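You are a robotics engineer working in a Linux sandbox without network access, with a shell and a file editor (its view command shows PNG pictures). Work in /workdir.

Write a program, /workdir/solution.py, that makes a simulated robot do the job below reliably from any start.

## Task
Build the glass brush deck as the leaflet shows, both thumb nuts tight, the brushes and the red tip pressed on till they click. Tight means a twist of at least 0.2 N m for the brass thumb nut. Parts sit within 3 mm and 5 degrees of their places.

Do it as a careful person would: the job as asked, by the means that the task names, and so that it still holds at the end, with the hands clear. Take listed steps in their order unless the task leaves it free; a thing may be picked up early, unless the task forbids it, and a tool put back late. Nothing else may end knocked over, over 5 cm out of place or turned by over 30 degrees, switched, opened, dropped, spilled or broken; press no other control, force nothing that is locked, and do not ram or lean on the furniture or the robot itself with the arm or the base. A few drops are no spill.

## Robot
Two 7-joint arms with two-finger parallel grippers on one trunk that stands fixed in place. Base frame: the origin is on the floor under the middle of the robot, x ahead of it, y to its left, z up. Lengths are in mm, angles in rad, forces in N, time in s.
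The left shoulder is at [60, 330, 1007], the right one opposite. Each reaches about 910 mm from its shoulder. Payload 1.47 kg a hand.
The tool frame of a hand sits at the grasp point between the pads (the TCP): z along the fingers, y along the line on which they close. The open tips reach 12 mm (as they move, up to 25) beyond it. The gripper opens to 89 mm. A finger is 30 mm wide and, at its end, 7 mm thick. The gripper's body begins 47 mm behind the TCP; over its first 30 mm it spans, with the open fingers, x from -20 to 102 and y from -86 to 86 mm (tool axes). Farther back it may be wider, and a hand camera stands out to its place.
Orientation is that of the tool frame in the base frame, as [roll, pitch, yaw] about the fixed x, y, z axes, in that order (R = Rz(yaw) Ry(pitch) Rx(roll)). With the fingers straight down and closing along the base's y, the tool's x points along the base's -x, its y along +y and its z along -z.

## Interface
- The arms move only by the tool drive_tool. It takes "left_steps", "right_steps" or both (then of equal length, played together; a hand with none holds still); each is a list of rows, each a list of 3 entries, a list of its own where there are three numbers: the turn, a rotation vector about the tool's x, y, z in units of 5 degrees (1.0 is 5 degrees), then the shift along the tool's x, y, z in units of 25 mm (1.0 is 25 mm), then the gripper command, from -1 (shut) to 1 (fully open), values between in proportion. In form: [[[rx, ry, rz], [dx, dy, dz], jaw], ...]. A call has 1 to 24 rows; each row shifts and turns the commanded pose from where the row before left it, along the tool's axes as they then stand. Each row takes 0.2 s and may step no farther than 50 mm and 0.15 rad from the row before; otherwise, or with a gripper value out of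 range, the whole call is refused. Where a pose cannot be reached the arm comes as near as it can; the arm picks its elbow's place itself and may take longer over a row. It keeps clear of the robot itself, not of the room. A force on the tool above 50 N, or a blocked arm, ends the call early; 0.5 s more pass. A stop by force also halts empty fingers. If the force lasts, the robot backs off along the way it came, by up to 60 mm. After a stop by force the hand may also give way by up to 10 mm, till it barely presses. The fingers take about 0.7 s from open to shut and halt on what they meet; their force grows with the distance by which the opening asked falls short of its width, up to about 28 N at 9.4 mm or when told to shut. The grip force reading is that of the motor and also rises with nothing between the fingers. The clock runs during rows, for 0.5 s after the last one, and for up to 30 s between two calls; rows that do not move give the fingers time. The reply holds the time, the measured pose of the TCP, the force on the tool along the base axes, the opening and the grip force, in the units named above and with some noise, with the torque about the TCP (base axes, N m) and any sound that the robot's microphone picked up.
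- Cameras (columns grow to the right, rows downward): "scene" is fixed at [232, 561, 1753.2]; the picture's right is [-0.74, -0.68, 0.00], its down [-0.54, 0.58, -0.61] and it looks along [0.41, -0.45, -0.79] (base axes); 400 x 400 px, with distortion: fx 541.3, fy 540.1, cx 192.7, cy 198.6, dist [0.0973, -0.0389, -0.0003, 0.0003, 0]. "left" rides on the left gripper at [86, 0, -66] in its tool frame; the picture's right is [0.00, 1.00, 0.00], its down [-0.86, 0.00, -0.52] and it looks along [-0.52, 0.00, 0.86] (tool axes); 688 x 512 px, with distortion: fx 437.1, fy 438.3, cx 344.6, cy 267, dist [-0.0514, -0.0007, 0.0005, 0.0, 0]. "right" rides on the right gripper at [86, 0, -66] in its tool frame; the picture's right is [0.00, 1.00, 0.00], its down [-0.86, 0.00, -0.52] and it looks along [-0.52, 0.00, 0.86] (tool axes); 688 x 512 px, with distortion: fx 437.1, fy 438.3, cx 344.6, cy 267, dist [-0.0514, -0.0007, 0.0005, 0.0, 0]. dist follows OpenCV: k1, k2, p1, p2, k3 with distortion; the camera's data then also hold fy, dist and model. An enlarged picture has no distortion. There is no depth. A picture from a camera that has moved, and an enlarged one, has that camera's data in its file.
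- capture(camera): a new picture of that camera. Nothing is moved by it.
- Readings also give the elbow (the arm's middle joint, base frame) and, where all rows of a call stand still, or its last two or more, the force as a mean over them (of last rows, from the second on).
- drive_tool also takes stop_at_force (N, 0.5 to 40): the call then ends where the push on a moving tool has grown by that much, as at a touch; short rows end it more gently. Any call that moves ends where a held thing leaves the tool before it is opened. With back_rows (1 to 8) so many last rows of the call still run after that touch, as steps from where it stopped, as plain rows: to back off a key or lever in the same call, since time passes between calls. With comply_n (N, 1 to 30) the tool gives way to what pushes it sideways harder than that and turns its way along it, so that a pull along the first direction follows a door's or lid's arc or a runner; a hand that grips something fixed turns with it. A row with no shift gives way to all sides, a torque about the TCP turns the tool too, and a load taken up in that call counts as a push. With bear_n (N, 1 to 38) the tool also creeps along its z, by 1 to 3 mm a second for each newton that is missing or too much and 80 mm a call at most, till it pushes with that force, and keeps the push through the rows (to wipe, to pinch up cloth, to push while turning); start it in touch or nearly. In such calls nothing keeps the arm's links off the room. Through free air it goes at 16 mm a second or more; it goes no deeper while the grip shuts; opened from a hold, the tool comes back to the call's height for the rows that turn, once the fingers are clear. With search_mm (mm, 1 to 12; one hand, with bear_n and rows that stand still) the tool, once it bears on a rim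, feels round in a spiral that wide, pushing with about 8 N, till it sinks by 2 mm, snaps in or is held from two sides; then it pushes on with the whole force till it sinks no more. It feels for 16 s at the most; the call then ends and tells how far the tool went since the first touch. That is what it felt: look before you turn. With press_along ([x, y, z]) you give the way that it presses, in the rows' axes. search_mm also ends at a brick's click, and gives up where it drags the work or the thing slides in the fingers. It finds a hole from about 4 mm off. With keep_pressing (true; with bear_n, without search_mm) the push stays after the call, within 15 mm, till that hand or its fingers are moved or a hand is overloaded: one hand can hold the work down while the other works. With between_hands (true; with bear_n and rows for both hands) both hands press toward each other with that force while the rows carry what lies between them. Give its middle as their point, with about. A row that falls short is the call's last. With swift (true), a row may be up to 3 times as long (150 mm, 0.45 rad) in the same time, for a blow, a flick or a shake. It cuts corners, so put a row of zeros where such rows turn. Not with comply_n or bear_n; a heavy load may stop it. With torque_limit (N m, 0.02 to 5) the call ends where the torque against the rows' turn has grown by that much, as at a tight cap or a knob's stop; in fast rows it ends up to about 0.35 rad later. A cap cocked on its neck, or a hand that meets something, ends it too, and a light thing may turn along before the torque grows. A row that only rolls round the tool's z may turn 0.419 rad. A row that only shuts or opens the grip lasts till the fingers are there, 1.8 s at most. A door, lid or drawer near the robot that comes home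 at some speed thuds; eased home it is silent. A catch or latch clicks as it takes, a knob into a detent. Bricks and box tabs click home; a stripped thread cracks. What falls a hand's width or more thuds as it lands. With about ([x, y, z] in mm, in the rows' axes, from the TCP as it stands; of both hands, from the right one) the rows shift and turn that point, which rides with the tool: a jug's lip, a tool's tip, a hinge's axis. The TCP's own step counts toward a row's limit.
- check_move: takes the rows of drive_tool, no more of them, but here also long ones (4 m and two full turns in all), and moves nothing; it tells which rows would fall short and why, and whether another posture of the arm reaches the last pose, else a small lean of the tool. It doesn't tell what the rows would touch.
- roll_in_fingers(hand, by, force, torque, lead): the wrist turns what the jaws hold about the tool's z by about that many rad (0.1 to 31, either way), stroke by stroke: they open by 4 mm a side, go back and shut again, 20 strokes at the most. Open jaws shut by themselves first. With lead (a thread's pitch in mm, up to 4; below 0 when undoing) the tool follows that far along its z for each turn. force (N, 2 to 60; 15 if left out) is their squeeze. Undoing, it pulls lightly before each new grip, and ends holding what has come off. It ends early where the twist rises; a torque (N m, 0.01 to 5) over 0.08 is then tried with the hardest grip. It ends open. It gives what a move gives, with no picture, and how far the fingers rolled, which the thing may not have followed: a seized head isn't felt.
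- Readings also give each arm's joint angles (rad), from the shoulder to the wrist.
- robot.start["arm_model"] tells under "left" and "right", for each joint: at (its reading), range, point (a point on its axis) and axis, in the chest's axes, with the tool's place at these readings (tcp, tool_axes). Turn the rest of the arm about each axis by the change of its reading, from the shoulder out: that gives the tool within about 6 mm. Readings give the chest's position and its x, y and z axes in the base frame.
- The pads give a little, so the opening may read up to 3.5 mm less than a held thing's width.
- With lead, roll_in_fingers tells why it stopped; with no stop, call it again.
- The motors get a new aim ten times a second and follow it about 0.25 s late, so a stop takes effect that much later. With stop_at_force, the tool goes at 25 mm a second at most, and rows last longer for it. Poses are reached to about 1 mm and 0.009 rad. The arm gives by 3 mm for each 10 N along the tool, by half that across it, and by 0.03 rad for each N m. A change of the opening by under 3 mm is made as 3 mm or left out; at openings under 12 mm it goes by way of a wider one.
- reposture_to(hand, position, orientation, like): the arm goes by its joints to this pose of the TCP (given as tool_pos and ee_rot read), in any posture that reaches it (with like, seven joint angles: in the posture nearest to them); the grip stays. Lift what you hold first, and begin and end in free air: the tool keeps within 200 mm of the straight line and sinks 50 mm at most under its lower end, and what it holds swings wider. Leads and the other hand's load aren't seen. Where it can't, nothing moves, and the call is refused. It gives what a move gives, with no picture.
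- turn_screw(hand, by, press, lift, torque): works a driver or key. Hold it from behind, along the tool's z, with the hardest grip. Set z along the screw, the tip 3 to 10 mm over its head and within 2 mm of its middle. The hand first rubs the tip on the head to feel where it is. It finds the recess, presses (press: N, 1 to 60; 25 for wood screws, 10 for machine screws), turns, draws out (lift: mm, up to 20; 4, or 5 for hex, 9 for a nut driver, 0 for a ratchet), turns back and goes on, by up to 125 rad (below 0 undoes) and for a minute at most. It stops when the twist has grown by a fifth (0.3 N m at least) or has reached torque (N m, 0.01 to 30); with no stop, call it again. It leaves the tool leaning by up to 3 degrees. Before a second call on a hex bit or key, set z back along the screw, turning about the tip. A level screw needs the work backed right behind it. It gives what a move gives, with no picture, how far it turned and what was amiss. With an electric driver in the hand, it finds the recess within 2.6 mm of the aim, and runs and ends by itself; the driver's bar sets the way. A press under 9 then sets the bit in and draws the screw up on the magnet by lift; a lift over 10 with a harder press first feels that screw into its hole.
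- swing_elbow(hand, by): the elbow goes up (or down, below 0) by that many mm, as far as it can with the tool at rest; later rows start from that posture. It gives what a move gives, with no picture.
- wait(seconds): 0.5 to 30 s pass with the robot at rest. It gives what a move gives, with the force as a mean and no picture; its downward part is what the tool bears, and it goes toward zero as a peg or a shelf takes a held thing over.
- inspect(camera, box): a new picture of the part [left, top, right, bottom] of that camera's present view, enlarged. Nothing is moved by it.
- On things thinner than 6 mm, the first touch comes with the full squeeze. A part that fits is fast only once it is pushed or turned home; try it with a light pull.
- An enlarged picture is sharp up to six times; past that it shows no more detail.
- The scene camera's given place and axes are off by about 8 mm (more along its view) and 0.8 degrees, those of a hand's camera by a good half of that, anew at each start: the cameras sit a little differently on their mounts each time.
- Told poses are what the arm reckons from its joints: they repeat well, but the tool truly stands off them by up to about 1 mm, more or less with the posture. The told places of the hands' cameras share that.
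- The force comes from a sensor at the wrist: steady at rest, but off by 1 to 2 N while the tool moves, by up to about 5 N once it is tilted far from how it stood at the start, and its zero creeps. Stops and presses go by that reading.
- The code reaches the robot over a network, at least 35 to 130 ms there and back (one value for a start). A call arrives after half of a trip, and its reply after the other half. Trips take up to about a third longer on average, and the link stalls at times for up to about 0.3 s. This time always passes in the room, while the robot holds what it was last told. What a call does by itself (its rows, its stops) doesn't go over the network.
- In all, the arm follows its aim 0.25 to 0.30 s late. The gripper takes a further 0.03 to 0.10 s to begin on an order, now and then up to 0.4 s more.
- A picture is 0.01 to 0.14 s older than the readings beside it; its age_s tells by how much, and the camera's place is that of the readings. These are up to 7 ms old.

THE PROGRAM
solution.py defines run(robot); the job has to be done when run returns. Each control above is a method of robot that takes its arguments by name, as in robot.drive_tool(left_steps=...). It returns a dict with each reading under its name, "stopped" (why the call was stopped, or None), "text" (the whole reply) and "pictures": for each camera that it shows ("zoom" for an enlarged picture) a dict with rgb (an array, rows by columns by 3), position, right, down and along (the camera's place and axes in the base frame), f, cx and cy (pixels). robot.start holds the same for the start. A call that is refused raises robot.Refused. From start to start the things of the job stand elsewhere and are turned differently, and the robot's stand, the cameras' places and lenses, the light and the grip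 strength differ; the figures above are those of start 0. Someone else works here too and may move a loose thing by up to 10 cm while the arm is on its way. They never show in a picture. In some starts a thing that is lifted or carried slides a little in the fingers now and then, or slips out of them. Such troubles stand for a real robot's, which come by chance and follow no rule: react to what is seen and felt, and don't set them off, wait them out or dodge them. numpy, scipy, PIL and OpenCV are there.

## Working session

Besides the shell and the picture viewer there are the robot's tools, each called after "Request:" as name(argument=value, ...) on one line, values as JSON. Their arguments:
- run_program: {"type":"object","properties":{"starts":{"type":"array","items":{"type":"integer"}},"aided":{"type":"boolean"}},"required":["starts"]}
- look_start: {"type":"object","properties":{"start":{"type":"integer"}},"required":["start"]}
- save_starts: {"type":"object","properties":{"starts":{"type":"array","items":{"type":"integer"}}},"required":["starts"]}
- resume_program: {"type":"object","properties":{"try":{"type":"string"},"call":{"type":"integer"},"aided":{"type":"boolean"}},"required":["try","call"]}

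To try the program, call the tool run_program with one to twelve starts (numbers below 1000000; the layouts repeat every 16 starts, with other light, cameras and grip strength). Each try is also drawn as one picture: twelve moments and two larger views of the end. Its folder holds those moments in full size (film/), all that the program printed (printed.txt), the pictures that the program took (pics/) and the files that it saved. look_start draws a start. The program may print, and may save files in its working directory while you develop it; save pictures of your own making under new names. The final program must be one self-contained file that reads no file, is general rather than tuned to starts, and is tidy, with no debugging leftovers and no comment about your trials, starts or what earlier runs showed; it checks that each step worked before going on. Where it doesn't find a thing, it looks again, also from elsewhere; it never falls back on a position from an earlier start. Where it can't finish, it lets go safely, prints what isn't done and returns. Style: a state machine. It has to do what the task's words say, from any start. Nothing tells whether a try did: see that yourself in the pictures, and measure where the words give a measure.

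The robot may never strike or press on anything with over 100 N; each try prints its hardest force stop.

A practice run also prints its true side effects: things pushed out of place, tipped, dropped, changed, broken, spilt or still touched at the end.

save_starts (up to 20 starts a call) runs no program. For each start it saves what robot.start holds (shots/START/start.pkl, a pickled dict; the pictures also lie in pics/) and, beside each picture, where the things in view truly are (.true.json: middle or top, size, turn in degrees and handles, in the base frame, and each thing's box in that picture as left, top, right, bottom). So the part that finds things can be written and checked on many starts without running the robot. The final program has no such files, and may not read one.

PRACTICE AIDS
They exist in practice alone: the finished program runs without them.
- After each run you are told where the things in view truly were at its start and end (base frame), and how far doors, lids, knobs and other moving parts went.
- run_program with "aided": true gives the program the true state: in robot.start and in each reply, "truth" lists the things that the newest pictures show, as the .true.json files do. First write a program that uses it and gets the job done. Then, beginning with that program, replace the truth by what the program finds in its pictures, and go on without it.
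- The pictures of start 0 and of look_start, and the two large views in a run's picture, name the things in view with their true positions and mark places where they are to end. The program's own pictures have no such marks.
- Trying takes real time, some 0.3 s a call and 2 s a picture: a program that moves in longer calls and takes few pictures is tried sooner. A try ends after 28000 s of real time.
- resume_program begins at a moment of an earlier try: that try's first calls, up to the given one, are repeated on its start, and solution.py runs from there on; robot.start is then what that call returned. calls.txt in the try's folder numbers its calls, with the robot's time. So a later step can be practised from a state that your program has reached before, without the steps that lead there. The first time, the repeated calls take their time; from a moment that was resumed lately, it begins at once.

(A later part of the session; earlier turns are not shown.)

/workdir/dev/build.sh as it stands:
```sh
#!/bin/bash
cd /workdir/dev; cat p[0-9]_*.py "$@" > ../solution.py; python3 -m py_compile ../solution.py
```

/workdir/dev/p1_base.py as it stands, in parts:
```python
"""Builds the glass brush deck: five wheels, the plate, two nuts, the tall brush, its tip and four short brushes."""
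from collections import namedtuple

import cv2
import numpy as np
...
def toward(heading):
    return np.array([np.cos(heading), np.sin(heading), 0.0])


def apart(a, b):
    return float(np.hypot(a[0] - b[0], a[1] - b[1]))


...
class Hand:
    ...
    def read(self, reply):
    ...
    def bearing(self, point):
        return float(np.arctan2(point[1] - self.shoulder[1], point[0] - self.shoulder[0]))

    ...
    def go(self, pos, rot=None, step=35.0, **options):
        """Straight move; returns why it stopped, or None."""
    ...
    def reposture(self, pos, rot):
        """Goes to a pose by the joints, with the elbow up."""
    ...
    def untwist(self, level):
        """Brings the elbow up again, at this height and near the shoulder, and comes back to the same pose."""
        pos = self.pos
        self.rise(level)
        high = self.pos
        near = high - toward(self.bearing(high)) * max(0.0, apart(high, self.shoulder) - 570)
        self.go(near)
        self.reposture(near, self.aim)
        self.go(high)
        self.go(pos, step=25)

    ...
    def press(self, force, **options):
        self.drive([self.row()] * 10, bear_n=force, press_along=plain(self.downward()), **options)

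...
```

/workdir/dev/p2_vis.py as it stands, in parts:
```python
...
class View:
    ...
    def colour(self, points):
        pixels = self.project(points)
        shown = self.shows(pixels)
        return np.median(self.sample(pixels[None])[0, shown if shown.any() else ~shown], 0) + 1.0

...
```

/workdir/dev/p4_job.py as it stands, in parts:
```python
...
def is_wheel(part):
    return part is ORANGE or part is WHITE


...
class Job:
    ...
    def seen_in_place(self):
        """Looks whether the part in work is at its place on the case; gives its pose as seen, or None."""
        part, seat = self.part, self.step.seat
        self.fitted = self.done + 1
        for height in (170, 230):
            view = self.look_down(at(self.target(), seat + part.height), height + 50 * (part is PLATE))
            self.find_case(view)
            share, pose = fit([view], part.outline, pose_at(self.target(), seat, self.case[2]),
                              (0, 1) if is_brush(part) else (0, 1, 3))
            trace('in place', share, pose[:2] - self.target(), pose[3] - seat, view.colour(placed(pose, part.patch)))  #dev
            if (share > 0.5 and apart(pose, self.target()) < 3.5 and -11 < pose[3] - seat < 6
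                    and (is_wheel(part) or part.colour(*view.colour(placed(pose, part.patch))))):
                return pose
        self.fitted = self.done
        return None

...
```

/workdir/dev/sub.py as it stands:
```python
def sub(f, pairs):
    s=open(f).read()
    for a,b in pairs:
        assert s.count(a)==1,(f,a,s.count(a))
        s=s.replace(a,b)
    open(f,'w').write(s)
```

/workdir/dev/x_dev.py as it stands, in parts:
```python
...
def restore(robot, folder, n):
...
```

Request:
run_program(starts=[1100,1101,1102,1103,1104,1105,1106,1107,1108,1109,1110,1111])

```text
start 1100: the program ran to its end; ended at 1022 s after 483 calls; force stops 0; side effects: none; picture: runs/081_start1100/film.png
truly, at the start (base frame, mm): brush deck case middle [691.0, -36.0, 774.0], turned -85.0 degrees; orange drive wheel middle [658.0, 283.0, 758.0], turned -90.0 degrees; white drive wheel middle [659.0, 372.0, 758.0], turned -90.0 degrees; white drive wheel middle [657.0, 194.0, 758.0], turned -90.0 degrees; white drive wheel middle [581.0, 328.0, 758.0], turned -90.0 degrees; white drive wheel middle [580.0, 239.0, 758.0], turned -90.0 degrees; deck plate middle [778.0, 282.0, 767.0], turned -90.0 degrees; tall black glass brush middle [734.0, -276.0, 814.0], turned -90.0 degrees; short blue glass brush middle [654.0, -233.0, 799.0], turned -90.0 degrees; short blue glass brush middle [654.0, -321.0, 799.0], turned -90.0 degrees; short blue glass brush middle [653.0, -409.0, 799.0], turned -90.0 degrees; short blue glass brush middle [734.0, -366.0, 799.0], turned -90.0 degrees; red brush tip middle [574.0, -321.0, 760.0], turned -90.0 degrees; brass thumb nut middle [574.0, -251.0, 756.0], turned -90.0 degrees; brass thumb nut middle [574.0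, -391.0, 756.0], turned -90.0 degrees; drive wheel board middle [708.0, 282.0, 748.0], turned -90.0 degrees
truly, at the end (base frame, mm): brush deck case middle [690.0, -36.0, 774.0], turned -85.0 degrees; orange drive wheel middle [690.0, -36.0, 768.0], turned -115.0 degrees; white drive wheel middle [652.0, -82.0, 768.0], turned -129.0 degrees; white drive wheel middle [729.0, 9.0, 768.0], turned -103.0 degrees; white drive wheel middle [645.0, 2.0, 768.0], turned -109.0 degrees; deck plate middle [691.0, -37.0, 789.0], turned -86.0 degrees; tall black glass brush middle [690.0, -36.0, 849.0], turned -70.0 degrees; short blue glass brush middle [728.0, 9.0, 834.0], turned -73.0 degrees; short blue glass brush middle [645.0, 2.0, 834.0], turned -62.0 degrees; short blue glass brush middle [652.0, -82.0, 834.0], turned -59.0 degrees; short blue glass brush middle [735.0, -75.0, 834.0], turned -45.0 degrees; red brush tip middle [690.0, -36.0, 915.0], turned -67.0 degrees; brass thumb nut middle [697.0, -114.0, 789.0], turned -113.0 degrees; brass thumb nut middle [684.0, 42.0, 789.0], turned -87.0 degrees; brush board middle [709.0, -321.0, 754.0], turned -90.0 degrees; drive wheel board middle [708.0, 282.0, 748.0], turned -90.0 degrees

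start 1101: the program ran to its end; ended at 1078 s after 500 calls; force stops 0; side effects: none; picture: runs/081_start1101/film.png
truly, at the start (base frame, mm): brush deck case middle [706.0, -7.0, 774.0], turned -73.0 degrees; orange drive wheel middle [675.0, 292.0, 758.0], turned -93.0 degrees; white drive wheel middle [680.0, 381.0, 758.0], turned -93.0 degrees; white drive wheel middle [670.0, 203.0, 758.0], turned -93.0 degrees; white drive wheel middle [601.0, 341.0, 758.0], turned -93.0 degrees; white drive wheel middle [596.0, 252.0, 758.0], turned -93.0 degrees; deck plate middle [795.0, 285.0, 767.0], turned -93.0 degrees; tall black glass brush middle [734.0, -271.0, 814.0], turned -90.0 degrees; short blue glass brush middle [654.0, -228.0, 799.0], turned -90.0 degrees; short blue glass brush middle [654.0, -316.0, 799.0], turned -90.0 degrees; short blue glass brush middle [655.0, -404.0, 799.0], turned -90.0 degrees; short blue glass brush middle [734.0, -361.0, 799.0], turned -90.0 degrees; red brush tip middle [574.0, -317.0, 760.0], turned -90.0 degrees; brass thumb nut middle [574.0, -247.0, 756.0], turned -90.0 degrees; brass thumb nut middle [575.0, -387.0, 756.0], turned -90.0 degrees; brush board middle [709.0, -316.0, 753.0], turned -90.0 degrees
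truly, at the end (base frame, mm): brush deck case middle [704.0, -8.0, 774.0], turned -73.0 degrees; orange drive wheel middle [705.0, -8.0, 768.0], turned -118.0 degrees; white drive wheel middle [677.0, -60.0, 768.0], turned -131.0 degrees; white drive wheel middle [733.0, 45.0, 768.0], turned -104.0 degrees; white drive wheel middle [652.0, 20.0, 768.0], turned -110.0 degrees; deck plate middle [704.0, -8.0, 789.0], turned -73.0 degrees; tall black glass brush middle [704.0, -8.0, 849.0], turned -68.0 degrees; short blue glass brush middle [732.0, 45.0, 834.0], turned -71.0 degrees; short blue glass brush middle [652.0, 20.0, 834.0], turned -60.0 degrees; short blue glass brush middle [677.0, -60.0, 834.0], turned -58.0 degrees; short blue glass brush middle [757.0, -36.0, 834.0], turned -78.0 degrees; red brush tip middle [704.0, -8.0, 915.0], turned -65.0 degrees; brass thumb nut middle [727.0, -82.0, 789.0], turned -109.0 degrees; brass thumb nut middle [682.0, 67.0, 789.0], turned -76.0 degrees; brush board middle [709.0, -316.0, 753.0], turned -90.0 degrees; drive wheel board middle [725.0, 289.0, 748.0], turned -93.0 degrees

start 1102: the program ran to its end; ended at 1052 s after 501 calls; force stops 0; side effects: none; picture: runs/081_start1102/film.png
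truly, at the start (base frame, mm): brush deck case middle [722.0, -20.0, 774.0], turned -106.0 degrees; orange drive wheel middle [660.0, 295.0, 758.0], turned -91.0 degrees; white drive wheel middle [662.0, 384.0, 758.0], turned -91.0 degrees; white drive wheel middle [659.0, 206.0, 758.0], turned -91.0 degrees; white drive wheel middle [584.0, 340.0, 758.0], turned -91.0 degrees; white drive wheel middle [583.0, 251.0, 758.0], turned -91.0 degrees; deck plate middle [780.0, 293.0, 767.0], turned -91.0 degrees; tall black glass brush middle [728.0, -261.0, 814.0], turned -89.0 degrees; short blue glass brush middle [647.0, -219.0, 799.0], turned -89.0 degrees; short blue glass brush middle [649.0, -307.0, 799.0], turned -89.0 degrees; short blue glass brush middle [650.0, -395.0, 799.0], turned -89.0 degrees; short blue glass brush middle [729.0, -351.0, 799.0], turned -89.0 degrees; red brush tip middle [569.0, -308.0, 760.0], turned -89.0 degrees; brass thumb nut middle [568.0, -238.0, 756.0], turned -89.0 degrees; brass thumb nut middle [570.0, -378.0, 756.0], turned -89.0 degrees
truly, at the end (base frame, mm): brush deck case middle [721.0, -20.0, 774.0], turned -106.0 degrees; orange drive wheel middle [722.0, -20.0, 768.0], turned -116.0 degrees; white drive wheel middle [773.0, 8.0, 768.0], turned -102.0 degrees; deck plate middle [721.0, -20.0, 789.0], turned -106.0 degrees; tall black glass brush middle [721.0, -20.0, 849.0], turned -70.0 degrees; short blue glass brush middle [773.0, 9.0, 834.0], turned -75.0 degrees; short blue glass brush middle [693.0, 32.0, 834.0], turned -62.0 degrees; short blue glass brush middle [669.0, -48.0, 834.0], turned -57.0 degrees; short blue glass brush middle [750.0, -72.0, 834.0], turned -66.0 degrees; red brush tip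 middle [721.0, -20.0, 915.0], turned -66.0 degrees; brass thumb nut middle [699.0, -95.0, 789.0], turned -107.0 degrees; brass thumb nut middle [743.0, 55.0, 789.0], turned -80.0 degrees; brush board middle [704.0, -306.0, 753.0], turned -89.0 degrees; drive wheel board middle [710.0, 294.0, 748.0], turned -91.0 degrees

start 1103: the program ran to its end; ended at 1032 s after 475 calls; force stops 0; side effects: none; picture: runs/081_start1103/film.png
truly, at the start (base frame, mm): brush deck case middle [681.0, -27.0, 774.0], turned -97.0 degrees; orange drive wheel middle [674.0, 294.0, 758.0], turned -94.0 degrees; white drive wheel middle [680.0, 383.0, 758.0], turned -94.0 degrees; white drive wheel middle [668.0, 206.0, 758.0], turned -94.0 degrees; white drive wheel middle [600.0, 344.0, 758.0], turned -94.0 degrees; white drive wheel middle [594.0, 255.0, 758.0], turned -94.0 degrees; deck plate middle [793.0, 286.0, 767.0], turned -94.0 degrees; tall black glass brush middle [727.0, -250.0, 814.0], turned -91.0 degrees; short blue glass brush middle [648.0, -206.0, 799.0], turned -91.0 degrees; short blue glass brush middle [646.0, -294.0, 799.0], turned -91.0 degrees; short blue glass brush middle [645.0, -382.0, 799.0], turned -91.0 degrees; short blue glass brush middle [725.0, -340.0, 799.0], turned -91.0 degrees; red brush tip middle [566.0, -292.0, 760.0], turned -91.0 degrees; brass thumb nut middle [567.0, -222.0, 756.0], turned -91.0 degrees; brass thumb nut middle [565.0, -362.0, 756.0], turned -91.0 degrees
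truly, at the end (base frame, mm): brush deck case middle [680.0, -27.0, 774.0], turned -97.0 degrees; orange drive wheel middle [680.0, -27.0, 768.0], turned -120.0 degrees; white drive wheel middle [633.0, -63.0, 768.0], turned -134.0 degrees; white drive wheel middle [726.0, 9.0, 768.0], turned -106.0 degrees; white drive wheel middle [717.0, -74.0, 768.0], turned -127.0 degrees; white drive wheel middle [643.0, 20.0, 768.0], turned -114.0 degrees; deck plate middle [681.0, -26.0, 789.0], turned -97.0 degrees; tall black glass brush middle [680.0, -27.0, 849.0], turned -72.0 degrees; short blue glass brush middle [726.0, 10.0, 834.0], turned -76.0 degrees; short blue glass brush middle [643.0, 20.0, 834.0], turned -64.0 degrees; short blue glass brush middle [633.0, -64.0, 834.0], turned -61.0 degrees; short blue glass brush middle [716.0, -73.0, 834.0], turned -59.0 degrees; red brush tip middle [680.0, -27.0, 915.0], turned -70.0 degrees; brass thumb nut middle [670.0, -104.0, 789.0], turned -131.0 degrees; brass thumb nut middle [689.0, 51.0, 789.0], turned -87.0 degrees; brush board middle [701.0, -295.0, 753.0], turned -91.0 degrees

start 1104: the program ran to its end; ended at 1068 s after 501 calls; force stops 0; side effects: none; picture: runs/081_start1104/film.png
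truly, at the start (base frame, mm): brush deck case middle [731.0, -24.0, 774.0], turned -105.0 degrees; orange drive wheel middle [659.0, 280.0, 758.0], turned -94.0 degrees; white drive wheel middle [666.0, 369.0, 758.0], turned -94.0 degrees; white drive wheel middle [653.0, 191.0, 758.0], turned -94.0 degrees; white drive wheel middle [586.0, 330.0, 758.0], turned -94.0 degrees; white drive wheel middle [579.0, 242.0, 758.0], turned -94.0 degrees; deck plate middle [779.0, 271.0, 767.0], turned -94.0 degrees; tall black glass brush middle [732.0, -250.0, 814.0], turned -90.0 degrees; short blue glass brush middle [652.0, -208.0, 799.0], turned -90.0 degrees; short blue glass brush middle [653.0, -296.0, 799.0], turned -90.0 degrees; short blue glass brush middle [653.0, -384.0, 799.0], turned -90.0 degrees; short blue glass brush middle [733.0, -340.0, 799.0], turned -90.0 degrees; red brush tip middle [573.0, -296.0, 760.0], turned -90.0 degrees; brass thumb nut middle [572.0, -226.0, 756.0], turned -90.0 degrees; brass thumb nut middle [573.0, -366.0, 756.0], turned -90.0 degrees; drive wheel board middle [709.0, 276.0, 748.0], turned -94.0 degrees
truly, at the end (base frame, mm): brush deck case middle [731.0, -24.0, 774.0], turned -105.0 degrees; orange drive wheel middle [731.0, -24.0, 768.0], turned -117.0 degrees; white drive wheel middle [783.0, 6.0, 768.0], turned -100.0 degrees; deck plate middle [732.0, -24.0, 789.0], turned -105.0 degrees; tall black glass brush middle [731.0, -24.0, 849.0], turned -73.0 degrees; short blue glass brush middle [782.0, 6.0, 834.0], turned -79.0 degrees; short blue glass brush middle [701.0, 27.0, 834.0], turned -69.0 degrees; short blue glass brush middle [680.0, -54.0, 834.0], turned -56.0 degrees; short blue glass brush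 middle [761.0, -75.0, 834.0], turned -66.0 degrees; red brush tip middle [731.0, -24.0, 915.0], turned -79.0 degrees; brass thumb nut middle [711.0, -100.0, 789.0], turned -112.0 degrees; brass thumb nut middle [751.0, 51.0, 789.0], turned -83.0 degrees; brush board middle [708.0, -296.0, 753.0], turned -90.0 degrees; drive wheel board middle [709.0, 276.0, 748.0], turned -94.0 degrees

start 1105: the program ran to its end; ended at 1045 s after 497 calls; force stops 0; side effects: none; picture: runs/081_start1105/film.png
truly, at the start (base frame, mm): brush deck case middle [685.0, 16.0, 774.0], turned -73.0 degrees; orange drive wheel middle [675.0, 290.0, 758.0], turned -91.0 degrees; white drive wheel middle [677.0, 379.0, 758.0], turned -91.0 degrees; white drive wheel middle [673.0, 201.0, 758.0], turned -91.0 degrees; white drive wheel middle [599.0, 336.0, 758.0], turned -91.0 degrees; white drive wheel middle [597.0, 247.0, 758.0], turned -91.0 degrees; deck plate middle [795.0, 287.0, 767.0], turned -91.0 degrees; tall black glass brush middle [738.0, -266.0, 814.0], turned -95.0 degrees; short blue glass brush middle [662.0, -216.0, 799.0], turned -95.0 degrees; short blue glass brush middle [655.0, -304.0, 799.0], turned -95.0 degrees; short blue glass brush middle [647.0, -391.0, 799.0], turned -95.0 degrees; short blue glass brush middle [731.0, -355.0, 799.0], turned -95.0 degrees; red brush tip middle [575.0, -297.0, 760.0], turned -95.0 degrees; brass thumb nut middle [581.0, -227.0, 756.0], turned -95.0 degrees; brass thumb nut middle [569.0, -367.0, 756.0], turned -95.0 degrees
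truly, at the end (base frame, mm): brush deck case middle [684.0, 16.0, 774.0], turned -73.0 degrees; orange drive wheel middle [684.0, 16.0, 768.0], turned -114.0 degrees; white drive wheel middle [657.0, -36.0, 768.0], turned -127.0 degrees; white drive wheel middle [713.0, 68.0, 768.0], turned -100.0 degrees; white drive wheel middle [737.0, -12.0, 768.0], turned -86.0 degrees; white drive wheel middle [632.0, 44.0, 768.0], turned 147.0 degrees; deck plate middle [685.0, 17.0, 789.0], turned -74.0 degrees; tall black glass brush middle [684.0, 16.0, 849.0], turned -75.0 degrees; short blue glass brush middle [712.0, 69.0, 834.0], turned -74.0 degrees; short blue glass brush middle [632.0, 44.0, 834.0], turned -65.0 degrees; short blue glass brush middle [656.0, -36.0, 834.0], turned -63.0 degrees; short blue glass brush middle [736.0, -12.0, 834.0], turned -39.0 degrees; red brush tip middle [684.0, 16.0, 915.0], turned -72.0 degrees; brass thumb nut middle [707.0, -58.0, 789.0], turned -121.0 degrees; brass thumb nut middle [662.0, 91.0, 789.0], turned -92.0 degrees; brush board middle [710.0, -308.0, 753.0], turned -95.0 degrees

start 1106: the program ran to its end; ended at 1095 s after 509 calls; force stops 0; side effects: none; picture: runs/081_start1106/film.png
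truly, at the start (base frame, mm): brush deck case middle [700.0, 24.0, 774.0], turned -88.0 degrees; orange drive wheel middle [664.0, 289.0, 758.0], turned -87.0 degrees; white drive wheel middle [659.0, 378.0, 758.0], turned -87.0 degrees; white drive wheel middle [668.0, 200.0, 758.0], turned -87.0 degrees; white drive wheel middle [585.0, 330.0, 758.0], turned -87.0 degrees; white drive wheel middle [589.0, 241.0, 758.0], turned -87.0 degrees; deck plate middle [783.0, 295.0, 767.0], turned -87.0 degrees; tall black glass brush middle [731.0, -267.0, 814.0], turned -88.0 degrees; short blue glass brush middle [649.0, -227.0, 799.0], turned -88.0 degrees; short blue glass brush middle [653.0, -315.0, 799.0], turned -88.0 degrees; short blue glass brush middle [656.0, -403.0, 799.0], turned -88.0 degrees; short blue glass brush middle [734.0, -357.0, 799.0], turned -88.0 degrees; red brush tip middle [573.0, -318.0, 760.0], turned -88.0 degrees; brass thumb nut middle [570.0, -248.0, 756.0], turned -88.0 degrees; brass thumb nut middle [576.0, -388.0, 756.0], turned -88.0 degrees; drive wheel board middle [714.0, 292.0, 748.0], turned -87.0 degrees
truly, at the end (base frame, mm): brush deck case middle [699.0, 24.0, 774.0], turned -87.0 degrees; orange drive wheel middle [700.0, 24.0, 768.0], turned -108.0 degrees; white drive wheel middle [739.0, 67.0, 768.0], turned -95.0 degrees; white drive wheel middle [656.0, 63.0, 768.0], turned -91.0 degrees; deck plate middle [699.0, 23.0, 789.0], turned -87.0 degrees; tall black glass brush middle [699.0, 24.0, 849.0], turned -65.0 degrees; short blue glass brush middle [739.0, 68.0, 834.0], turned -68.0 degrees; short blue glass brush middle [655.0, 64.0, 834.0], turned -55.0 degrees; short blue glass brush middle [659.0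, -20.0, 834.0], turned -52.0 degrees; short blue glass brush middle [743.0, -16.0, 834.0], turned -44.0 degrees; red brush tip middle [699.0, 24.0, 915.0], turned -60.0 degrees; brass thumb nut middle [703.0, -54.0, 789.0], turned -103.0 degrees; brass thumb nut middle [696.0, 102.0, 789.0], turned -67.0 degrees; brush board middle [708.0, -313.0, 754.0], turned -88.0 degrees; drive wheel board middle [714.0, 292.0, 748.0], turned -87.0 degrees
white wheel, carry: it is not in the jaws as it should be

start 1107: the program ran to its end; ended at 1018 s after 492 calls; force stops 0; side effects: none; picture: runs/081_start1107/film.png
truly, at the start (base frame, mm): brush deck case middle [693.0, -35.0, 774.0], turned -81.0 degrees; orange drive wheel middle [663.0, 280.0, 758.0], turned -96.0 degrees; white drive wheel middle [672.0, 369.0, 758.0], turned -96.0 degrees; white drive wheel middle [654.0, 192.0, 758.0], turned -96.0 degrees; white drive wheel middle [591.0, 333.0, 758.0], turned -96.0 degrees; white drive wheel middle [582.0, 244.0, 758.0], turned -96.0 degrees; deck plate middle [782.0, 268.0, 767.0], turned -96.0 degrees; tall black glass brush middle [735.0, -263.0, 814.0], turned -95.0 degrees; short blue glass brush middle [658.0, -213.0, 799.0], turned -95.0 degrees; short blue glass brush middle [651.0, -301.0, 799.0], turned -95.0 degrees; short blue glass brush middle [644.0, -389.0, 799.0], turned -95.0 degrees; short blue glass brush middle [727.0, -352.0, 799.0], turned -95.0 degrees; red brush tip middle [572.0, -295.0, 760.0], turned -95.0 degrees; brass thumb nut middle [577.0, -225.0, 756.0], turned -95.0 degrees; brass thumb nut middle [566.0, -364.0, 756.0], turned -95.0 degrees; drive wheel board middle [713.0, 275.0, 748.0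], turned -96.0 degrees
truly, at the end (base frame, mm): brush deck case middle [692.0, -35.0, 774.0], turned -82.0 degrees; orange drive wheel middle [693.0, -35.0, 768.0], turned -121.0 degrees; white drive wheel middle [657.0, -83.0, 768.0], turned -135.0 degrees; white drive wheel middle [728.0, 13.0, 768.0], turned -108.0 degrees; white drive wheel middle [741.0, -70.0, 768.0], turned -128.0 degrees; white drive wheel middle [645.0, 0.0, 768.0], turned -116.0 degrees; deck plate middle [692.0, -34.0, 789.0], turned -81.0 degrees; tall black glass brush middle [692.0, -35.0, 849.0], turned -76.0 degrees; short blue glass brush middle [728.0, 13.0, 834.0], turned -78.0 degrees; short blue glass brush middle [645.0, 0.0, 834.0], turned -68.0 degrees; short blue glass brush middle [657.0, -83.0, 834.0], turned -66.0 degrees; short blue glass brush middle [740.0, -70.0, 834.0], turned -47.0 degrees; red brush tip middle [692.0, -35.0, 915.0], turned -74.0 degrees; brass thumb nut middle [704.0, -112.0, 789.0], turned -124.0 degrees; brass thumb nut middle [681.0, 42.0, 789.0], turned -91.0 degrees; brush board middle [706.0, -305.0, 753.0], turned -95.0 degrees

start 1108: the program ran to its end; ended at 1013 s after 504 calls; force stops 0; side effects: none; picture: runs/081_start1108/film.png
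truly, at the start (base frame, mm): brush deck case middle [700.0, -10.0, 774.0], turned -90.0 degrees; orange drive wheel middle [656.0, 289.0, 758.0], turned -87.0 degrees; white drive wheel middle [652.0, 378.0, 758.0], turned -87.0 degrees; white drive wheel middle [660.0, 201.0, 758.0], turned -87.0 degrees; white drive wheel middle [577.0, 330.0, 758.0], turned -87.0 degrees; white drive wheel middle [581.0, 241.0, 758.0], turned -87.0 degrees; deck plate middle [776.0, 295.0, 767.0], turned -87.0 degrees; tall black glass brush middle [730.0, -266.0, 814.0], turned -93.0 degrees; short blue glass brush middle [652.0, -218.0, 799.0], turned -93.0 degrees; short blue glass brush middle [647.0, -306.0, 799.0], turned -93.0 degrees; short blue glass brush middle [643.0, -394.0, 799.0], turned -93.0 degrees; short blue glass brush middle [725.0, -355.0, 799.0], turned -93.0 degrees; red brush tip middle [568.0, -302.0, 760.0], turned -93.0 degrees; brass thumb nut middle [571.0, -232.0, 756.0], turned -93.0 degrees; brass thumb nut middle [564.0, -372.0, 756.0], turned -93.0 degrees; brush board middle [703.0, -309.0, 753.0], turned -93.0 degrees
truly, at the end (base frame, mm): brush deck case middle [699.0, -11.0, 774.0], turned -90.0 degrees; orange drive wheel middle [700.0, -10.0, 768.0], turned -111.0 degrees; white drive wheel middle [657.0, -52.0, 768.0], turned -102.0 degrees; white drive wheel middle [742.0, 31.0, 768.0], turned -97.0 degrees; white drive wheel middle [741.0, -53.0, 768.0], turned -117.0 degrees; white drive wheel middle [658.0, 32.0, 768.0], turned -104.0 degrees; deck plate middle [700.0, -10.0, 789.0], turned -90.0 degrees; tall black glass brush middle [699.0, -11.0, 849.0], turned -73.0 degrees; short blue glass brush middle [741.0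, 31.0, 834.0], turned -76.0 degrees; short blue glass brush middle [657.0, 32.0, 834.0], turned -64.0 degrees; short blue glass brush middle [657.0, -52.0, 834.0], turned -62.0 degrees; short blue glass brush middle [741.0, -53.0, 834.0], turned -54.0 degrees; red brush tip middle [699.0, -11.0, 915.0], turned -70.0 degrees; brass thumb nut middle [699.0, -89.0, 789.0], turned -113.0 degrees; brass thumb nut middle [700.0, 67.0, 789.0], turned -87.0 degrees; brush board middle [702.0, -309.0, 753.0], turned -93.0 degrees
white wheel, grasp: it is no longer where it was seen

start 1109: the program ran to its end; ended at 1129 s after 544 calls; force stops 0; side effects: none; picture: runs/081_start1109/film.png
truly, at the start (base frame, mm): brush deck case middle [670.0, -7.0, 774.0], turned -69.0 degrees; orange drive wheel middle [669.0, 294.0, 758.0], turned -87.0 degrees; white drive wheel middle [665.0, 383.0, 758.0], turned -87.0 degrees; white drive wheel middle [673.0, 205.0, 758.0], turned -87.0 degrees; white drive wheel middle [590.0, 335.0, 758.0], turned -87.0 degrees; white drive wheel middle [594.0, 246.0, 758.0], turned -87.0 degrees; deck plate middle [789.0, 300.0, 767.0], turned -87.0 degrees; tall black glass brush middle [726.0, -266.0, 814.0], turned -86.0 degrees; short blue glass brush middle [643.0, -228.0, 799.0], turned -86.0 degrees; short blue glass brush middle [649.0, -316.0, 799.0], turned -86.0 degrees; short blue glass brush middle [654.0, -404.0, 799.0], turned -86.0 degrees; short blue glass brush middle [731.0, -356.0, 799.0], turned -86.0 degrees; red brush tip middle [569.0, -321.0, 760.0], turned -86.0 degrees; brass thumb nut middle [565.0, -251.0, 756.0], turned -86.0 degrees; brass thumb nut middle [573.0, -391.0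, 756.0], turned -86.0 degrees; drive wheel board middle [719.0, 296.0, 748.0], turned -87.0 degrees
truly, at the end (base frame, mm): brush deck case middle [669.0, -7.0, 774.0], turned -69.0 degrees; orange drive wheel middle [669.0, -8.0, 768.0], turned -113.0 degrees; white drive wheel middle [646.0, -62.0, 768.0], turned -126.0 degrees; white drive wheel middle [694.0, 47.0, 768.0], turned -99.0 degrees; white drive wheel middle [724.0, -31.0, 768.0], turned -116.0 degrees; white drive wheel middle [615.0, 16.0, 768.0], turned -107.0 degrees; deck plate middle [670.0, -6.0, 789.0], turned -69.0 degrees; tall black glass brush middle [669.0, -7.0, 849.0], turned -64.0 degrees; short blue glass brush middle [693.0, 47.0, 834.0], turned -66.0 degrees; short blue glass brush middle [615.0, 16.0, 834.0], turned -56.0 degrees; short blue glass brush middle [645.0, -62.0, 834.0], turned -54.0 degrees; short blue glass brush middle [724.0, -31.0, 834.0], turned -71.0 degrees; red brush tip middle [669.0, -7.0, 915.0], turned -78.0 degrees; brass thumb nut middle [698.0, -80.0, 789.0], turned -105.0 degrees; brass thumb nut middle [641.0, 65.0, 789.0], turned -89.0 degrees; brush board middle [704.0, -313.0, 753.0], turned -87.0 degrees
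red tip, carry: it found no way there; nothing moved

start 1110: the program ran to its end; ended at 1045 s after 494 calls; force stops 0; side effects: none; picture: runs/081_start1110/film.png
truly, at the start (base frame, mm): brush deck case middle [709.0, 14.0, 774.0], turned -106.0 degrees; orange drive wheel middle [659.0, 298.0, 758.0], turned -92.0 degrees; white drive wheel middle [661.0, 387.0, 758.0], turned -92.0 degrees; white drive wheel middle [656.0, 209.0, 758.0], turned -92.0 degrees; white drive wheel middle [583.0, 345.0, 758.0], turned -92.0 degrees; white drive wheel middle [580.0, 256.0, 758.0], turned -92.0 degrees; deck plate middle [779.0, 295.0, 767.0], turned -92.0 degrees; tall black glass brush middle [729.0, -254.0, 814.0], turned -93.0 degrees; short blue glass brush middle [652.0, -207.0, 799.0], turned -93.0 degrees; short blue glass brush middle [647.0, -295.0, 799.0], turned -93.0 degrees; short blue glass brush middle [643.0, -383.0, 799.0], turned -93.0 degrees; short blue glass brush middle [725.0, -344.0, 799.0], turned -93.0 degrees; red brush tip middle [567.0, -291.0, 760.0], turned -93.0 degrees; brass thumb nut middle [571.0, -221.0, 756.0], turned -93.0 degrees; brass thumb nut middle [564.0, -361.0, 756.0], turned -93.0 degrees; drive wheel board middle [709.0, 297.0, 748.0], turned -92.0 degrees
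truly, at the end (base frame, mm): brush deck case middle [708.0, 14.0, 774.0], turned -106.0 degrees; orange drive wheel middle [708.0, 13.0, 768.0], turned -115.0 degrees; white drive wheel middle [760.0, 43.0, 768.0], turned -102.0 degrees; deck plate middle [708.0, 14.0, 789.0], turned -106.0 degrees; tall black glass brush middle [708.0, 14.0, 849.0], turned -72.0 degrees; short blue glass brush middle [760.0, 43.0, 834.0], turned -77.0 degrees; short blue glass brush middle [679.0, 66.0, 834.0], turned -64.0 degrees; short blue glass brush middle [656.0, -15.0, 834.0], turned -59.0 degrees; short blue glass brush middle [737.0, -38.0, 834.0], turned -68.0 degrees; red brush tip middle [708.0, 14.0, 915.0], turned -70.0 degrees; brass thumb nut middle [687.0, -61.0, 789.0], turned -119.0 degrees; brass thumb nut middle [729.0, 89.0, 789.0], turned -85.0 degrees; brush board middle [702.0, -298.0, 753.0], turned -93.0 degrees; drive wheel board middle [709.0, 297.0, 748.0], turned -92.0 degrees

start 1111: the program ran to its end; ended at 1263 s after 586 calls; force stops 0; side effects: none; picture: runs/081_start1111/film.png
truly, at the start (base frame, mm): brush deck case middle [704.0, -23.0, 774.0], turned -93.0 degrees; orange drive wheel middle [669.0, 289.0, 758.0], turned -87.0 degrees; white drive wheel middle [665.0, 378.0, 758.0], turned -87.0 degrees; white drive wheel middle [674.0, 200.0, 758.0], turned -87.0 degrees; white drive wheel middle [590.0, 330.0, 758.0], turned -87.0 degrees; white drive wheel middle [594.0, 241.0, 758.0], turned -87.0 degrees; deck plate middle [789.0, 295.0, 767.0], turned -87.0 degrees; tall black glass brush middle [730.0, -267.0, 814.0], turned -88.0 degrees; short blue glass brush middle [648.0, -227.0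, 799.0], turned -88.0 degrees; short blue glass brush middle [652.0, -315.0, 799.0], turned -88.0 degrees; short blue glass brush middle [655.0, -403.0, 799.0], turned -88.0 degrees; short blue glass brush middle [733.0, -357.0, 799.0], turned -88.0 degrees; red brush tip middle [572.0, -318.0, 760.0], turned -88.0 degrees; brass thumb nut middle [569.0, -248.0, 756.0], turned -88.0 degrees; brass thumb nut middle [574.0, -388.0, 756.0], turned -88.0 degrees; drive wheel board middle [719.0, 292.0, 748.0], turned -87.0 degrees
truly, at the end (base frame, mm): brush deck case middle [703.0, -23.0, 774.0], turned -93.0 degrees; deck plate middle [703.0, -23.0, 789.0], turned -93.0 degrees; tall black glass brush middle [703.0, -23.0, 849.0], turned -96.0 degrees; short blue glass brush middle [659.0, -63.0, 834.0], turned 164.0 degrees; short blue glass brush middle [747.0, 17.0, 834.0], turned -7.0 degrees; short blue glass brush middle [743.0, -67.0, 834.0], turned -45.0 degrees; short blue glass brush middle [664.0, 21.0, 834.0], turned -49.0 degrees; red brush tip middle [703.0, -23.0, 915.0], turned -6.0 degrees; brass thumb nut middle [699.0, -101.0, 789.0], turned -107.0 degrees; brass thumb nut middle [707.0, 55.0, 789.0], turned -77.0 degrees; brush board middle [706.0, -313.0, 753.0], turned -88.0 degrees; drive wheel board middle [719.0, 292.0, 748.0], turned -87.0 degrees
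tall black brush, carry: it is not in the jaws as it should be
```

```bash
cd /workdir; cat > dev/t36.py <<'E'
import glob,re,collections,sys,numpy as np
np.set_printoptions(suppress=True,precision=2,linewidth=170)
stat=collections.defaultdict(list); case=collections.defaultdict(list); eased=[]; press=collections.Counter()
for f in sorted(sum((glob.glob(f'/workdir/runs/{r}*/log.txt') for r in sys.argv[1:]),[])):
    for l in open(f):
        m=re.match(r'\d+ #\d+ \[(\d+)(release|click)\] (in place|case|eased|press) (.*)',l)
        if not m or int(m[1])<8: continue
        nums=[float(x) for x in re.findall(r'-?\d+\.?\d*',m[4])]
        k=int(m[1])
        if m[3]=='in place':
            stat[k].append(nums)
            if nums[0]<0.7 or np.hypot(*nums[1:3])>1.8 or abs(nums[3])>4: print(f[14:27],l.strip())
        elif m[3]=='case': case[k].append(nums[0])
        elif m[3]=='eased': eased.append(nums[6])
        elif 'snap' in l: press[min(k,10),nums[0]]+=1
for k,v in sorted(stat.items()):
    v=np.array(v); r,g,b=v[:,4:7].T
    print(k,len(v),'share',v[:,0].min(),'off',np.hypot(v[:,1],v[:,2]).max().round(2),'dz',v[:,3].min(),v[:,3].max(),'case',min(case[k]),np.median(case[k]),
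      'max',v[:,4:7].max(),'b/r',(b/r).min().round(2),(b/r).max().round(2),'b/g',(b/g).min().round(2),'r/gb',(r/np.maximum(g,b)).min().round(2))
print('eased',min(eased),max(eased),dict(press))
E
python3 dev/t36.py 081; grep "\[9" runs/081_start1109/log.txt | cut -c1-170 | grep -v form; awk '$2==9' runs/081_start1109/joints.txt | head -30
```

```text
8 12 share 0.93 off 0.47 dz 0.0 0.0 case 0.67 0.77 max 57.5 b/r 0.67 0.96 b/g 0.81 r/gb 0.97
9 12 share 1.0 off 0.52 dz 1.06 2.57 case 0.68 0.755 max 223.92 b/r 0.28 0.46 b/g 0.68 r/gb 1.8
10 12 share 1.0 off 1.53 dz 0.0 0.0 case 0.61 0.705 max 148.81 b/r 2.34 3.23 b/g 1.79 r/gb 0.31
11 12 share 1.0 off 0.51 dz 0.0 0.0 case 0.62 0.725 max 140.58 b/r 2.61 3.36 b/g 1.78 r/gb 0.3
12 12 share 1.0 off 0.39 dz 0.0 0.0 case 0.7 0.77 max 133.34 b/r 2.08 3.15 b/g 1.62 r/gb 0.32
13 12 share 1.0 off 0.48 dz 0.0 0.0 case 0.67 0.755 max 140.7 b/r 2.22 3.31 b/g 1.65 r/gb 0.3
eased -0.6 3.0 {(8, 24.0): 12, (9, 16.0): 11, (10, 24.0): 48, (9, 24.0): 1}
874 #356 [9find] survey [ 570.54 -321.16] blue[ 729. -356.  754.] red[ 599. -264.  754.] blue[ 647. -318.  753.] blue[ 652. -403.  754.] blue[ 641. -232.  754.]
881 #362 [9find]   spot red tip 1.00 [ 599.66 -263.24    0.    747.63    0.      0.  ] [177.31  66.55  51.8 ]
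881 #362 [9find] rough [ 599.66 -263.24    0.    747.63    0.      0.  ]
881 #362 [9find] picked 0.89 [ 599.62 -263.32    0.    749.42    0.      0.  ]
881 #362 [9grasp] free side 45.45 [ 599.62 -263.32    0.32  748.      0.      0.  ] 0.55
884 #365 [9grasp] hover 0.81 [-0.4  -0.32  0.    0.    0.    0.  ]
888 #368 [9grasp] in hand 1.00 [ 0.9  -0.97  0.    0.    0.    0.  ] 27.40
895 #371 [9carry] untwist 2.36
898 #373 [9carry] SETBACK it found no way there; nothing moved
909 #380 [9recover] lower [ 599.9  -262.5     0.33  747.94    0.     -0.01] 748.00 3.90
918 #387 [9recover] case 0.71 [669.52  -8.05   0.37   0.     0.     0.  ]
918 #387 [9recover] in place 0.00 [0.13 0.2 ] 1.75 [50.2  48.67 45.04]
920 #389 [9recover] case 0.72 [669.61  -8.35   0.37   0.     0.     0.  ]
920 #389 [9recover] in place 0.00 [0. 0.] 0.00 [88.37 87.35 79.88]
922 #391 [9recover] case 0.73 [669.63  -8.2    0.37   0.     0.     0.  ]
924 #393 [9recover] survey [563.2 -63.6] red[ 600. -263.  748.]
934 #399 [9find]   spot red tip 1.00 [ 600.44 -263.28    0.    747.68    0.      0.  ] [183.81  66.53  52.8 ]
934 #399 [9find] rough [ 601.82 -265.06   -0.15  749.38   -0.17   -0.14]
934 #399 [9find] picked 0.90 [ 600.28 -263.41    0.    749.99    0.      0.  ]
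934 #399 [9grasp] free side 45.59 [ 600.28 -263.41    0.32  748.      0.      0.  ] 0.55
944 #405 [9grasp] hover 0.78 [-0.43 -0.2   0.    0.    0.    0.  ]
947 #408 [9grasp] in hand 1.00 [ 0.82 -0.69  0.    0.    0.    0.  ] 27.40
955 #412 [9carry] untwist 2.27
964 #418 [9carry] in hand 0.90 [-0.35 -0.25  0.    0.    0.    0.  ] 27.40
964 #418 [9carry] case 0.66 [669.64  -8.24   0.37   0.     0.     0.  ]
967 #420 [9insert] lower [670.39  -8.59   0.48 905.02   0.    -0.  ] 904 -0.10
970 #421 [9click] press 16 [670.11  -8.41   0.48 903.56   0.02  -0.03] 12.39 snap
973 #423 [9click] eased [670.02  -8.25   0.49 903.68   0.    -0.01] 1.44
977 #427 [9release] case 0.71 [669.5   -8.17   0.37   0.     0.     0.  ]
977 #427 [9release] in place 1.00 [ 0.04 -0.28] 2.17 [203.54  83.65  63.16]
349 9 find right 635 -27 1005 0.49 0.28 0.25 0.22 1.84 -0.09 0.52 0.06
350 9 find right 526 -268 1005 0.13 0.10 -0.35 0.03 2.51 0.02 0.43 -0.02
351 9 find right 530 -266 845 0.14 0.15 0.06 -0.03 2.66 -0.04 -0.12 0.03
353 9 find right 532 -322 847 0.02 0.07 0.05 -0.05 2.67 -0.03 -0.12 0.03
355 9 find right 531 -322 997 0.02 0.01 -0.34 0.01 2.52 0.01 0.42 -0.01
357 9 find right 531 -322 1005 0.02 0.01 -0.35 0.01 2.50 0.01 0.45 -0.00
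358 9 find right 518 -222 1005 0.23 0.22 -0.35 0.01 2.50 0.01 0.45 -0.00
359 9 find right 553 -214 846 0.23 0.23 0.14 0.00 2.54 -0.02 -0.08 0.02
361 9 find right 560 -268 846 0.12 0.12 0.13 0.00 2.55 0.01 -0.08 -0.01
363 9 grasp right 593 -266 807 0.32 -0.36 0.36 0.43 2.42 -0.07 -0.14 -0.24
364 9 grasp right 593 -266 806 0.32 -0.36 0.37 0.43 2.42 -0.07 -0.14 -0.24
366 9 grasp right 593 -266 781 0.32 -0.29 0.44 0.36 2.41 -0.07 -0.20 -0.25
367 9 grasp right 593 -266 781 0.32 -0.29 0.44 0.36 2.41 -0.07 -0.20 -0.25
369 9 carry right 593 -266 962 0.32 -0.93 -0.09 1.03 2.32 0.50 0.37 -0.61
370 9 carry right 575 -232 962 0.18 -0.96 -0.22 1.16 2.37 0.52 0.35 -0.38
371 9 carry right 663 -11 962 0.48 -1.98 -0.53 2.36 1.72 0.66 0.56 -0.41
372 9 carry right 663 -11 1029 0.48 -1.93 -0.48 2.26 1.63 0.58 0.70 -0.34
373 9 carry right 563 -64 1028 0.48 -1.47 0.10 1.97 2.12 -0.19 0.52 0.14
374 9 recover right 564 -64 963 0.48 -1.47 -0.13 1.96 2.22 0.29 0.34 -0.21
375 9 recover right 575 -232 962 0.18 -1.81 0.23 1.98 2.37 -0.54 0.36 0.41
376 9 recover right 593 -265 962 0.32 -1.62 0.32 1.72 2.32 -0.46 0.36 0.09
377 9 recover right 592 -264 801 0.32 -0.34 0.39 0.30 2.37 -0.75 -0.14 0.36
378 9 recover right 593 -265 802 0.32 -0.35 0.39 0.31 2.36 -0.75 -0.14 0.35
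379 9 recover right 592 -264 802 0.32 -0.35 0.39 0.31 2.37 -0.75 -0.14 0.35
380 9 recover right 592 -264 781 0.32 -0.19 0.44 0.14 2.36 -0.72 -0.22 0.34
381 9 recover right 594 -264 782 0.32 -0.21 0.44 0.16 2.35 -0.72 -0.21 0.35
382 9 recover right 593 -264 782 0.32 -0.21 0.44 0.16 2.35 -0.72 -0.21 0.35
383 9 recover right 593 -264 842 0.32 -0.70 0.33 0.69 2.38 -0.69 -0.00 0.28
384 9 recover right 593 -265 997 0.32 -1.74 0.35 1.87 2.27 -0.45 0.47 0.09
385 9 recover right 635 -25 995 0.48 -0.37 0.42 0.96 1.83 -0.62 0.58 0.41
```

```bash
cd /workdir; echo untwists; cat runs/0[6-8]*/log.txt | grep -c untwist; grep -l "found no way" runs/0*/log.txt; python3 - <<'E'
import glob,re,numpy as np
rows=[];absent=[]
for f in sorted(glob.glob('runs/0*/log.txt')):
    if int(f[5:8])<55: continue
    L=open(f).read().split('\n')
    for i,l in enumerate(L):
        if 'spot red tip' in l:
            n=[float(x) for x in re.findall(r'-?\d+\.?\d*',l.split('tip')[1])]
            if n[0]>0.9: rows.append((round(n[-3]/max(n[-2:]),2),f[5:18],n[-3:]))
        if '[9release] in place' in l:
            n=[float(x) for x in re.findall(r'-?\d+\.?\d*',l.split('place')[1])]; rows.append((round(n[-3]/max(n[-2:]),2),'TOP'+f[5:18],n[-3:]))
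        if 'recover] in place' in l:
            n=[float(x) for x in re.findall(r'-?\d+\.?\d*',l.split('place')[1])]
            absent.append((n[0],f[5:17],l.split()[2],n[1:]))
print(*sorted(rows)[:8],sep='\n'); print(*sorted(absent)[::-1][:10],sep='\n'); print(len(absent))
E
```

```text
untwists
4
runs/072_start90/log.txt
runs/081_start1109/log.txt
(1.8, 'TOP081_start1104', [210.67, 116.91, 97.06])
(1.9, '081_start1104', [210.99, 110.84, 88.99])
(1.91, '071_start69/l', [179.63, 93.83, 62.87])
(1.92, '070_start57/l', [178.09, 92.81, 75.79])
(1.93, 'TOP081_start1100', [202.66, 105.09, 82.43])
(1.95, '072_start91/l', [200.13, 102.55, 71.48])
(1.96, '071_start78/l', [188.56, 96.25, 74.21])
(2.01, '081_start1100', [199.79, 99.53, 76.47])
(0.83, '070_start57/', '[0recover]', [0.28, -0.1, 0.2, 188.8, 178.31, 127.88])
(0.82, '070_start57/', '[0recover]', [0.42, -0.18, 0.29, 174.87, 163.72, 115.06])
(0.82, '070_start57/', '[0recover]', [0.41, -0.18, 0.36, 185.88, 174.67, 124.21])
(0.82, '070_start57/', '[0recover]', [0.4, -0.22, 1.0, 186.96, 175.57, 128.92])
(0.81, '070_start57/', '[0recover]', [0.28, -0.11, 0.86, 174.49, 164.41, 118.11])
(0.79, '070_start57/', '[0recover]', [0.43, -0.25, 0.8, 175.14, 164.62, 120.33])
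(0.78, '072_start84/', '[0recover]', [-0.15, 0.17, 0.49, 231.5, 202.86, 130.38])
(0.68, '058_start55/', '[5recover]', [2.5, -0.25, 1.29, 194.2, 166.57, 94.16])
(0.63, '058_start55/', '[5recover]', [0.09, 0.04, -8.89, 218.52, 188.58, 110.62])
(0.57, '072_start90/', '[5recover]', [-0.11, -1.36, -6.03, 222.67, 195.79, 123.3])
165
```

```bash
cd /workdir/dev; python3 - <<'E'
from sub import sub
sub('p1_base.py', [
("from collections import namedtuple\n", "from collections import namedtuple\nfrom contextlib import suppress\n"),
("""        near = high - toward(self.bearing(high)) * max(0.0, apart(high, self.shoulder) - 570)
        self.go(near)
        self.reposture(near, self.aim)
""", """        for reach in (570, 520, 470):
            near = high - toward(self.bearing(high)) * max(0.0, apart(high, self.shoulder) - reach)
            self.go(near)
            with suppress(self.robot.Refused):
                self.reposture(near, self.aim)
                break
"""),
])
sub('p4_job.py', [
("(is_wheel(part) or part.colour(", "(is_wheel(part) or share > 0.9 or part.colour("),
])
E
cat > x31.py <<'E'
def run(robot):
    job = restore(robot, '081_start1109', 368)
    adv = job.advance
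    job.advance = lambda: (adv(), setattr(job, 'done', 14), None)[2]
    job.run()
E
./build.sh x_dev.py x31.py
```

```text
(no output)
```

Request:
resume_program(try="081_start1109", call=368)

```text
start 1109: the program ran to its end; ended at 921 s after 24 calls; force stops 0; side effects: none; picture: runs/082_start1109/film.png
truly, at the start (base frame, mm): brush deck case middle [670.0, -7.0, 774.0], turned -69.0 degrees; orange drive wheel middle [669.0, 294.0, 758.0], turned -87.0 degrees; white drive wheel middle [665.0, 383.0, 758.0], turned -87.0 degrees; white drive wheel middle [673.0, 205.0, 758.0], turned -87.0 degrees; white drive wheel middle [590.0, 335.0, 758.0], turned -87.0 degrees; white drive wheel middle [594.0, 246.0, 758.0], turned -87.0 degrees; deck plate middle [789.0, 300.0, 767.0], turned -87.0 degrees; tall black glass brush middle [726.0, -266.0, 814.0], turned -86.0 degrees; short blue glass brush middle [643.0, -228.0, 799.0], turned -86.0 degrees; short blue glass brush middle [649.0, -316.0, 799.0], turned -86.0 degrees; short blue glass brush middle [654.0, -404.0, 799.0], turned -86.0 degrees; short blue glass brush middle [731.0, -356.0, 799.0], turned -86.0 degrees; red brush tip middle [569.0, -321.0, 760.0], turned -86.0 degrees; brass thumb nut middle [565.0, -251.0, 756.0], turned -86.0 degrees; brass thumb nut middle [573.0, -391.0, 756.0], turned -86.0 degrees; drive wheel board middle [719.0, 296.0, 748.0], turned -87.0 degrees
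truly, at the end (base frame, mm): brush deck case middle [669.0, -7.0, 774.0], turned -69.0 degrees; orange drive wheel middle [669.0, -8.0, 768.0], turned -113.0 degrees; white drive wheel middle [646.0, -62.0, 768.0], turned -126.0 degrees; white drive wheel middle [694.0, 47.0, 768.0], turned -99.0 degrees; white drive wheel middle [724.0, -31.0, 768.0], turned -116.0 degrees; white drive wheel middle [615.0, 16.0, 768.0], turned -107.0 degrees; deck plate middle [670.0, -6.0, 789.0], turned -69.0 degrees; tall black glass brush middle [669.0, -7.0, 849.0], turned -64.0 degrees; short blue glass brush middle [643.0, -228.0, 799.0], turned -86.0 degrees; short blue glass brush middle [649.0, -316.0, 799.0], turned -86.0 degrees; short blue glass brush middle [654.0, -404.0, 799.0], turned -86.0 degrees; short blue glass brush middle [731.0, -356.0, 799.0], turned -86.0 degrees; red brush tip middle [669.0, -7.0, 915.0], turned -80.0 degrees; brass thumb nut middle [698.0, -80.0, 789.0], turned -105.0 degrees; brass thumb nut middle [641.0, 65.0, 789.0], turned -89.0 degrees; drive wheel board middle [719.0, 296.0, 748.0], turned -87.0 degrees
```

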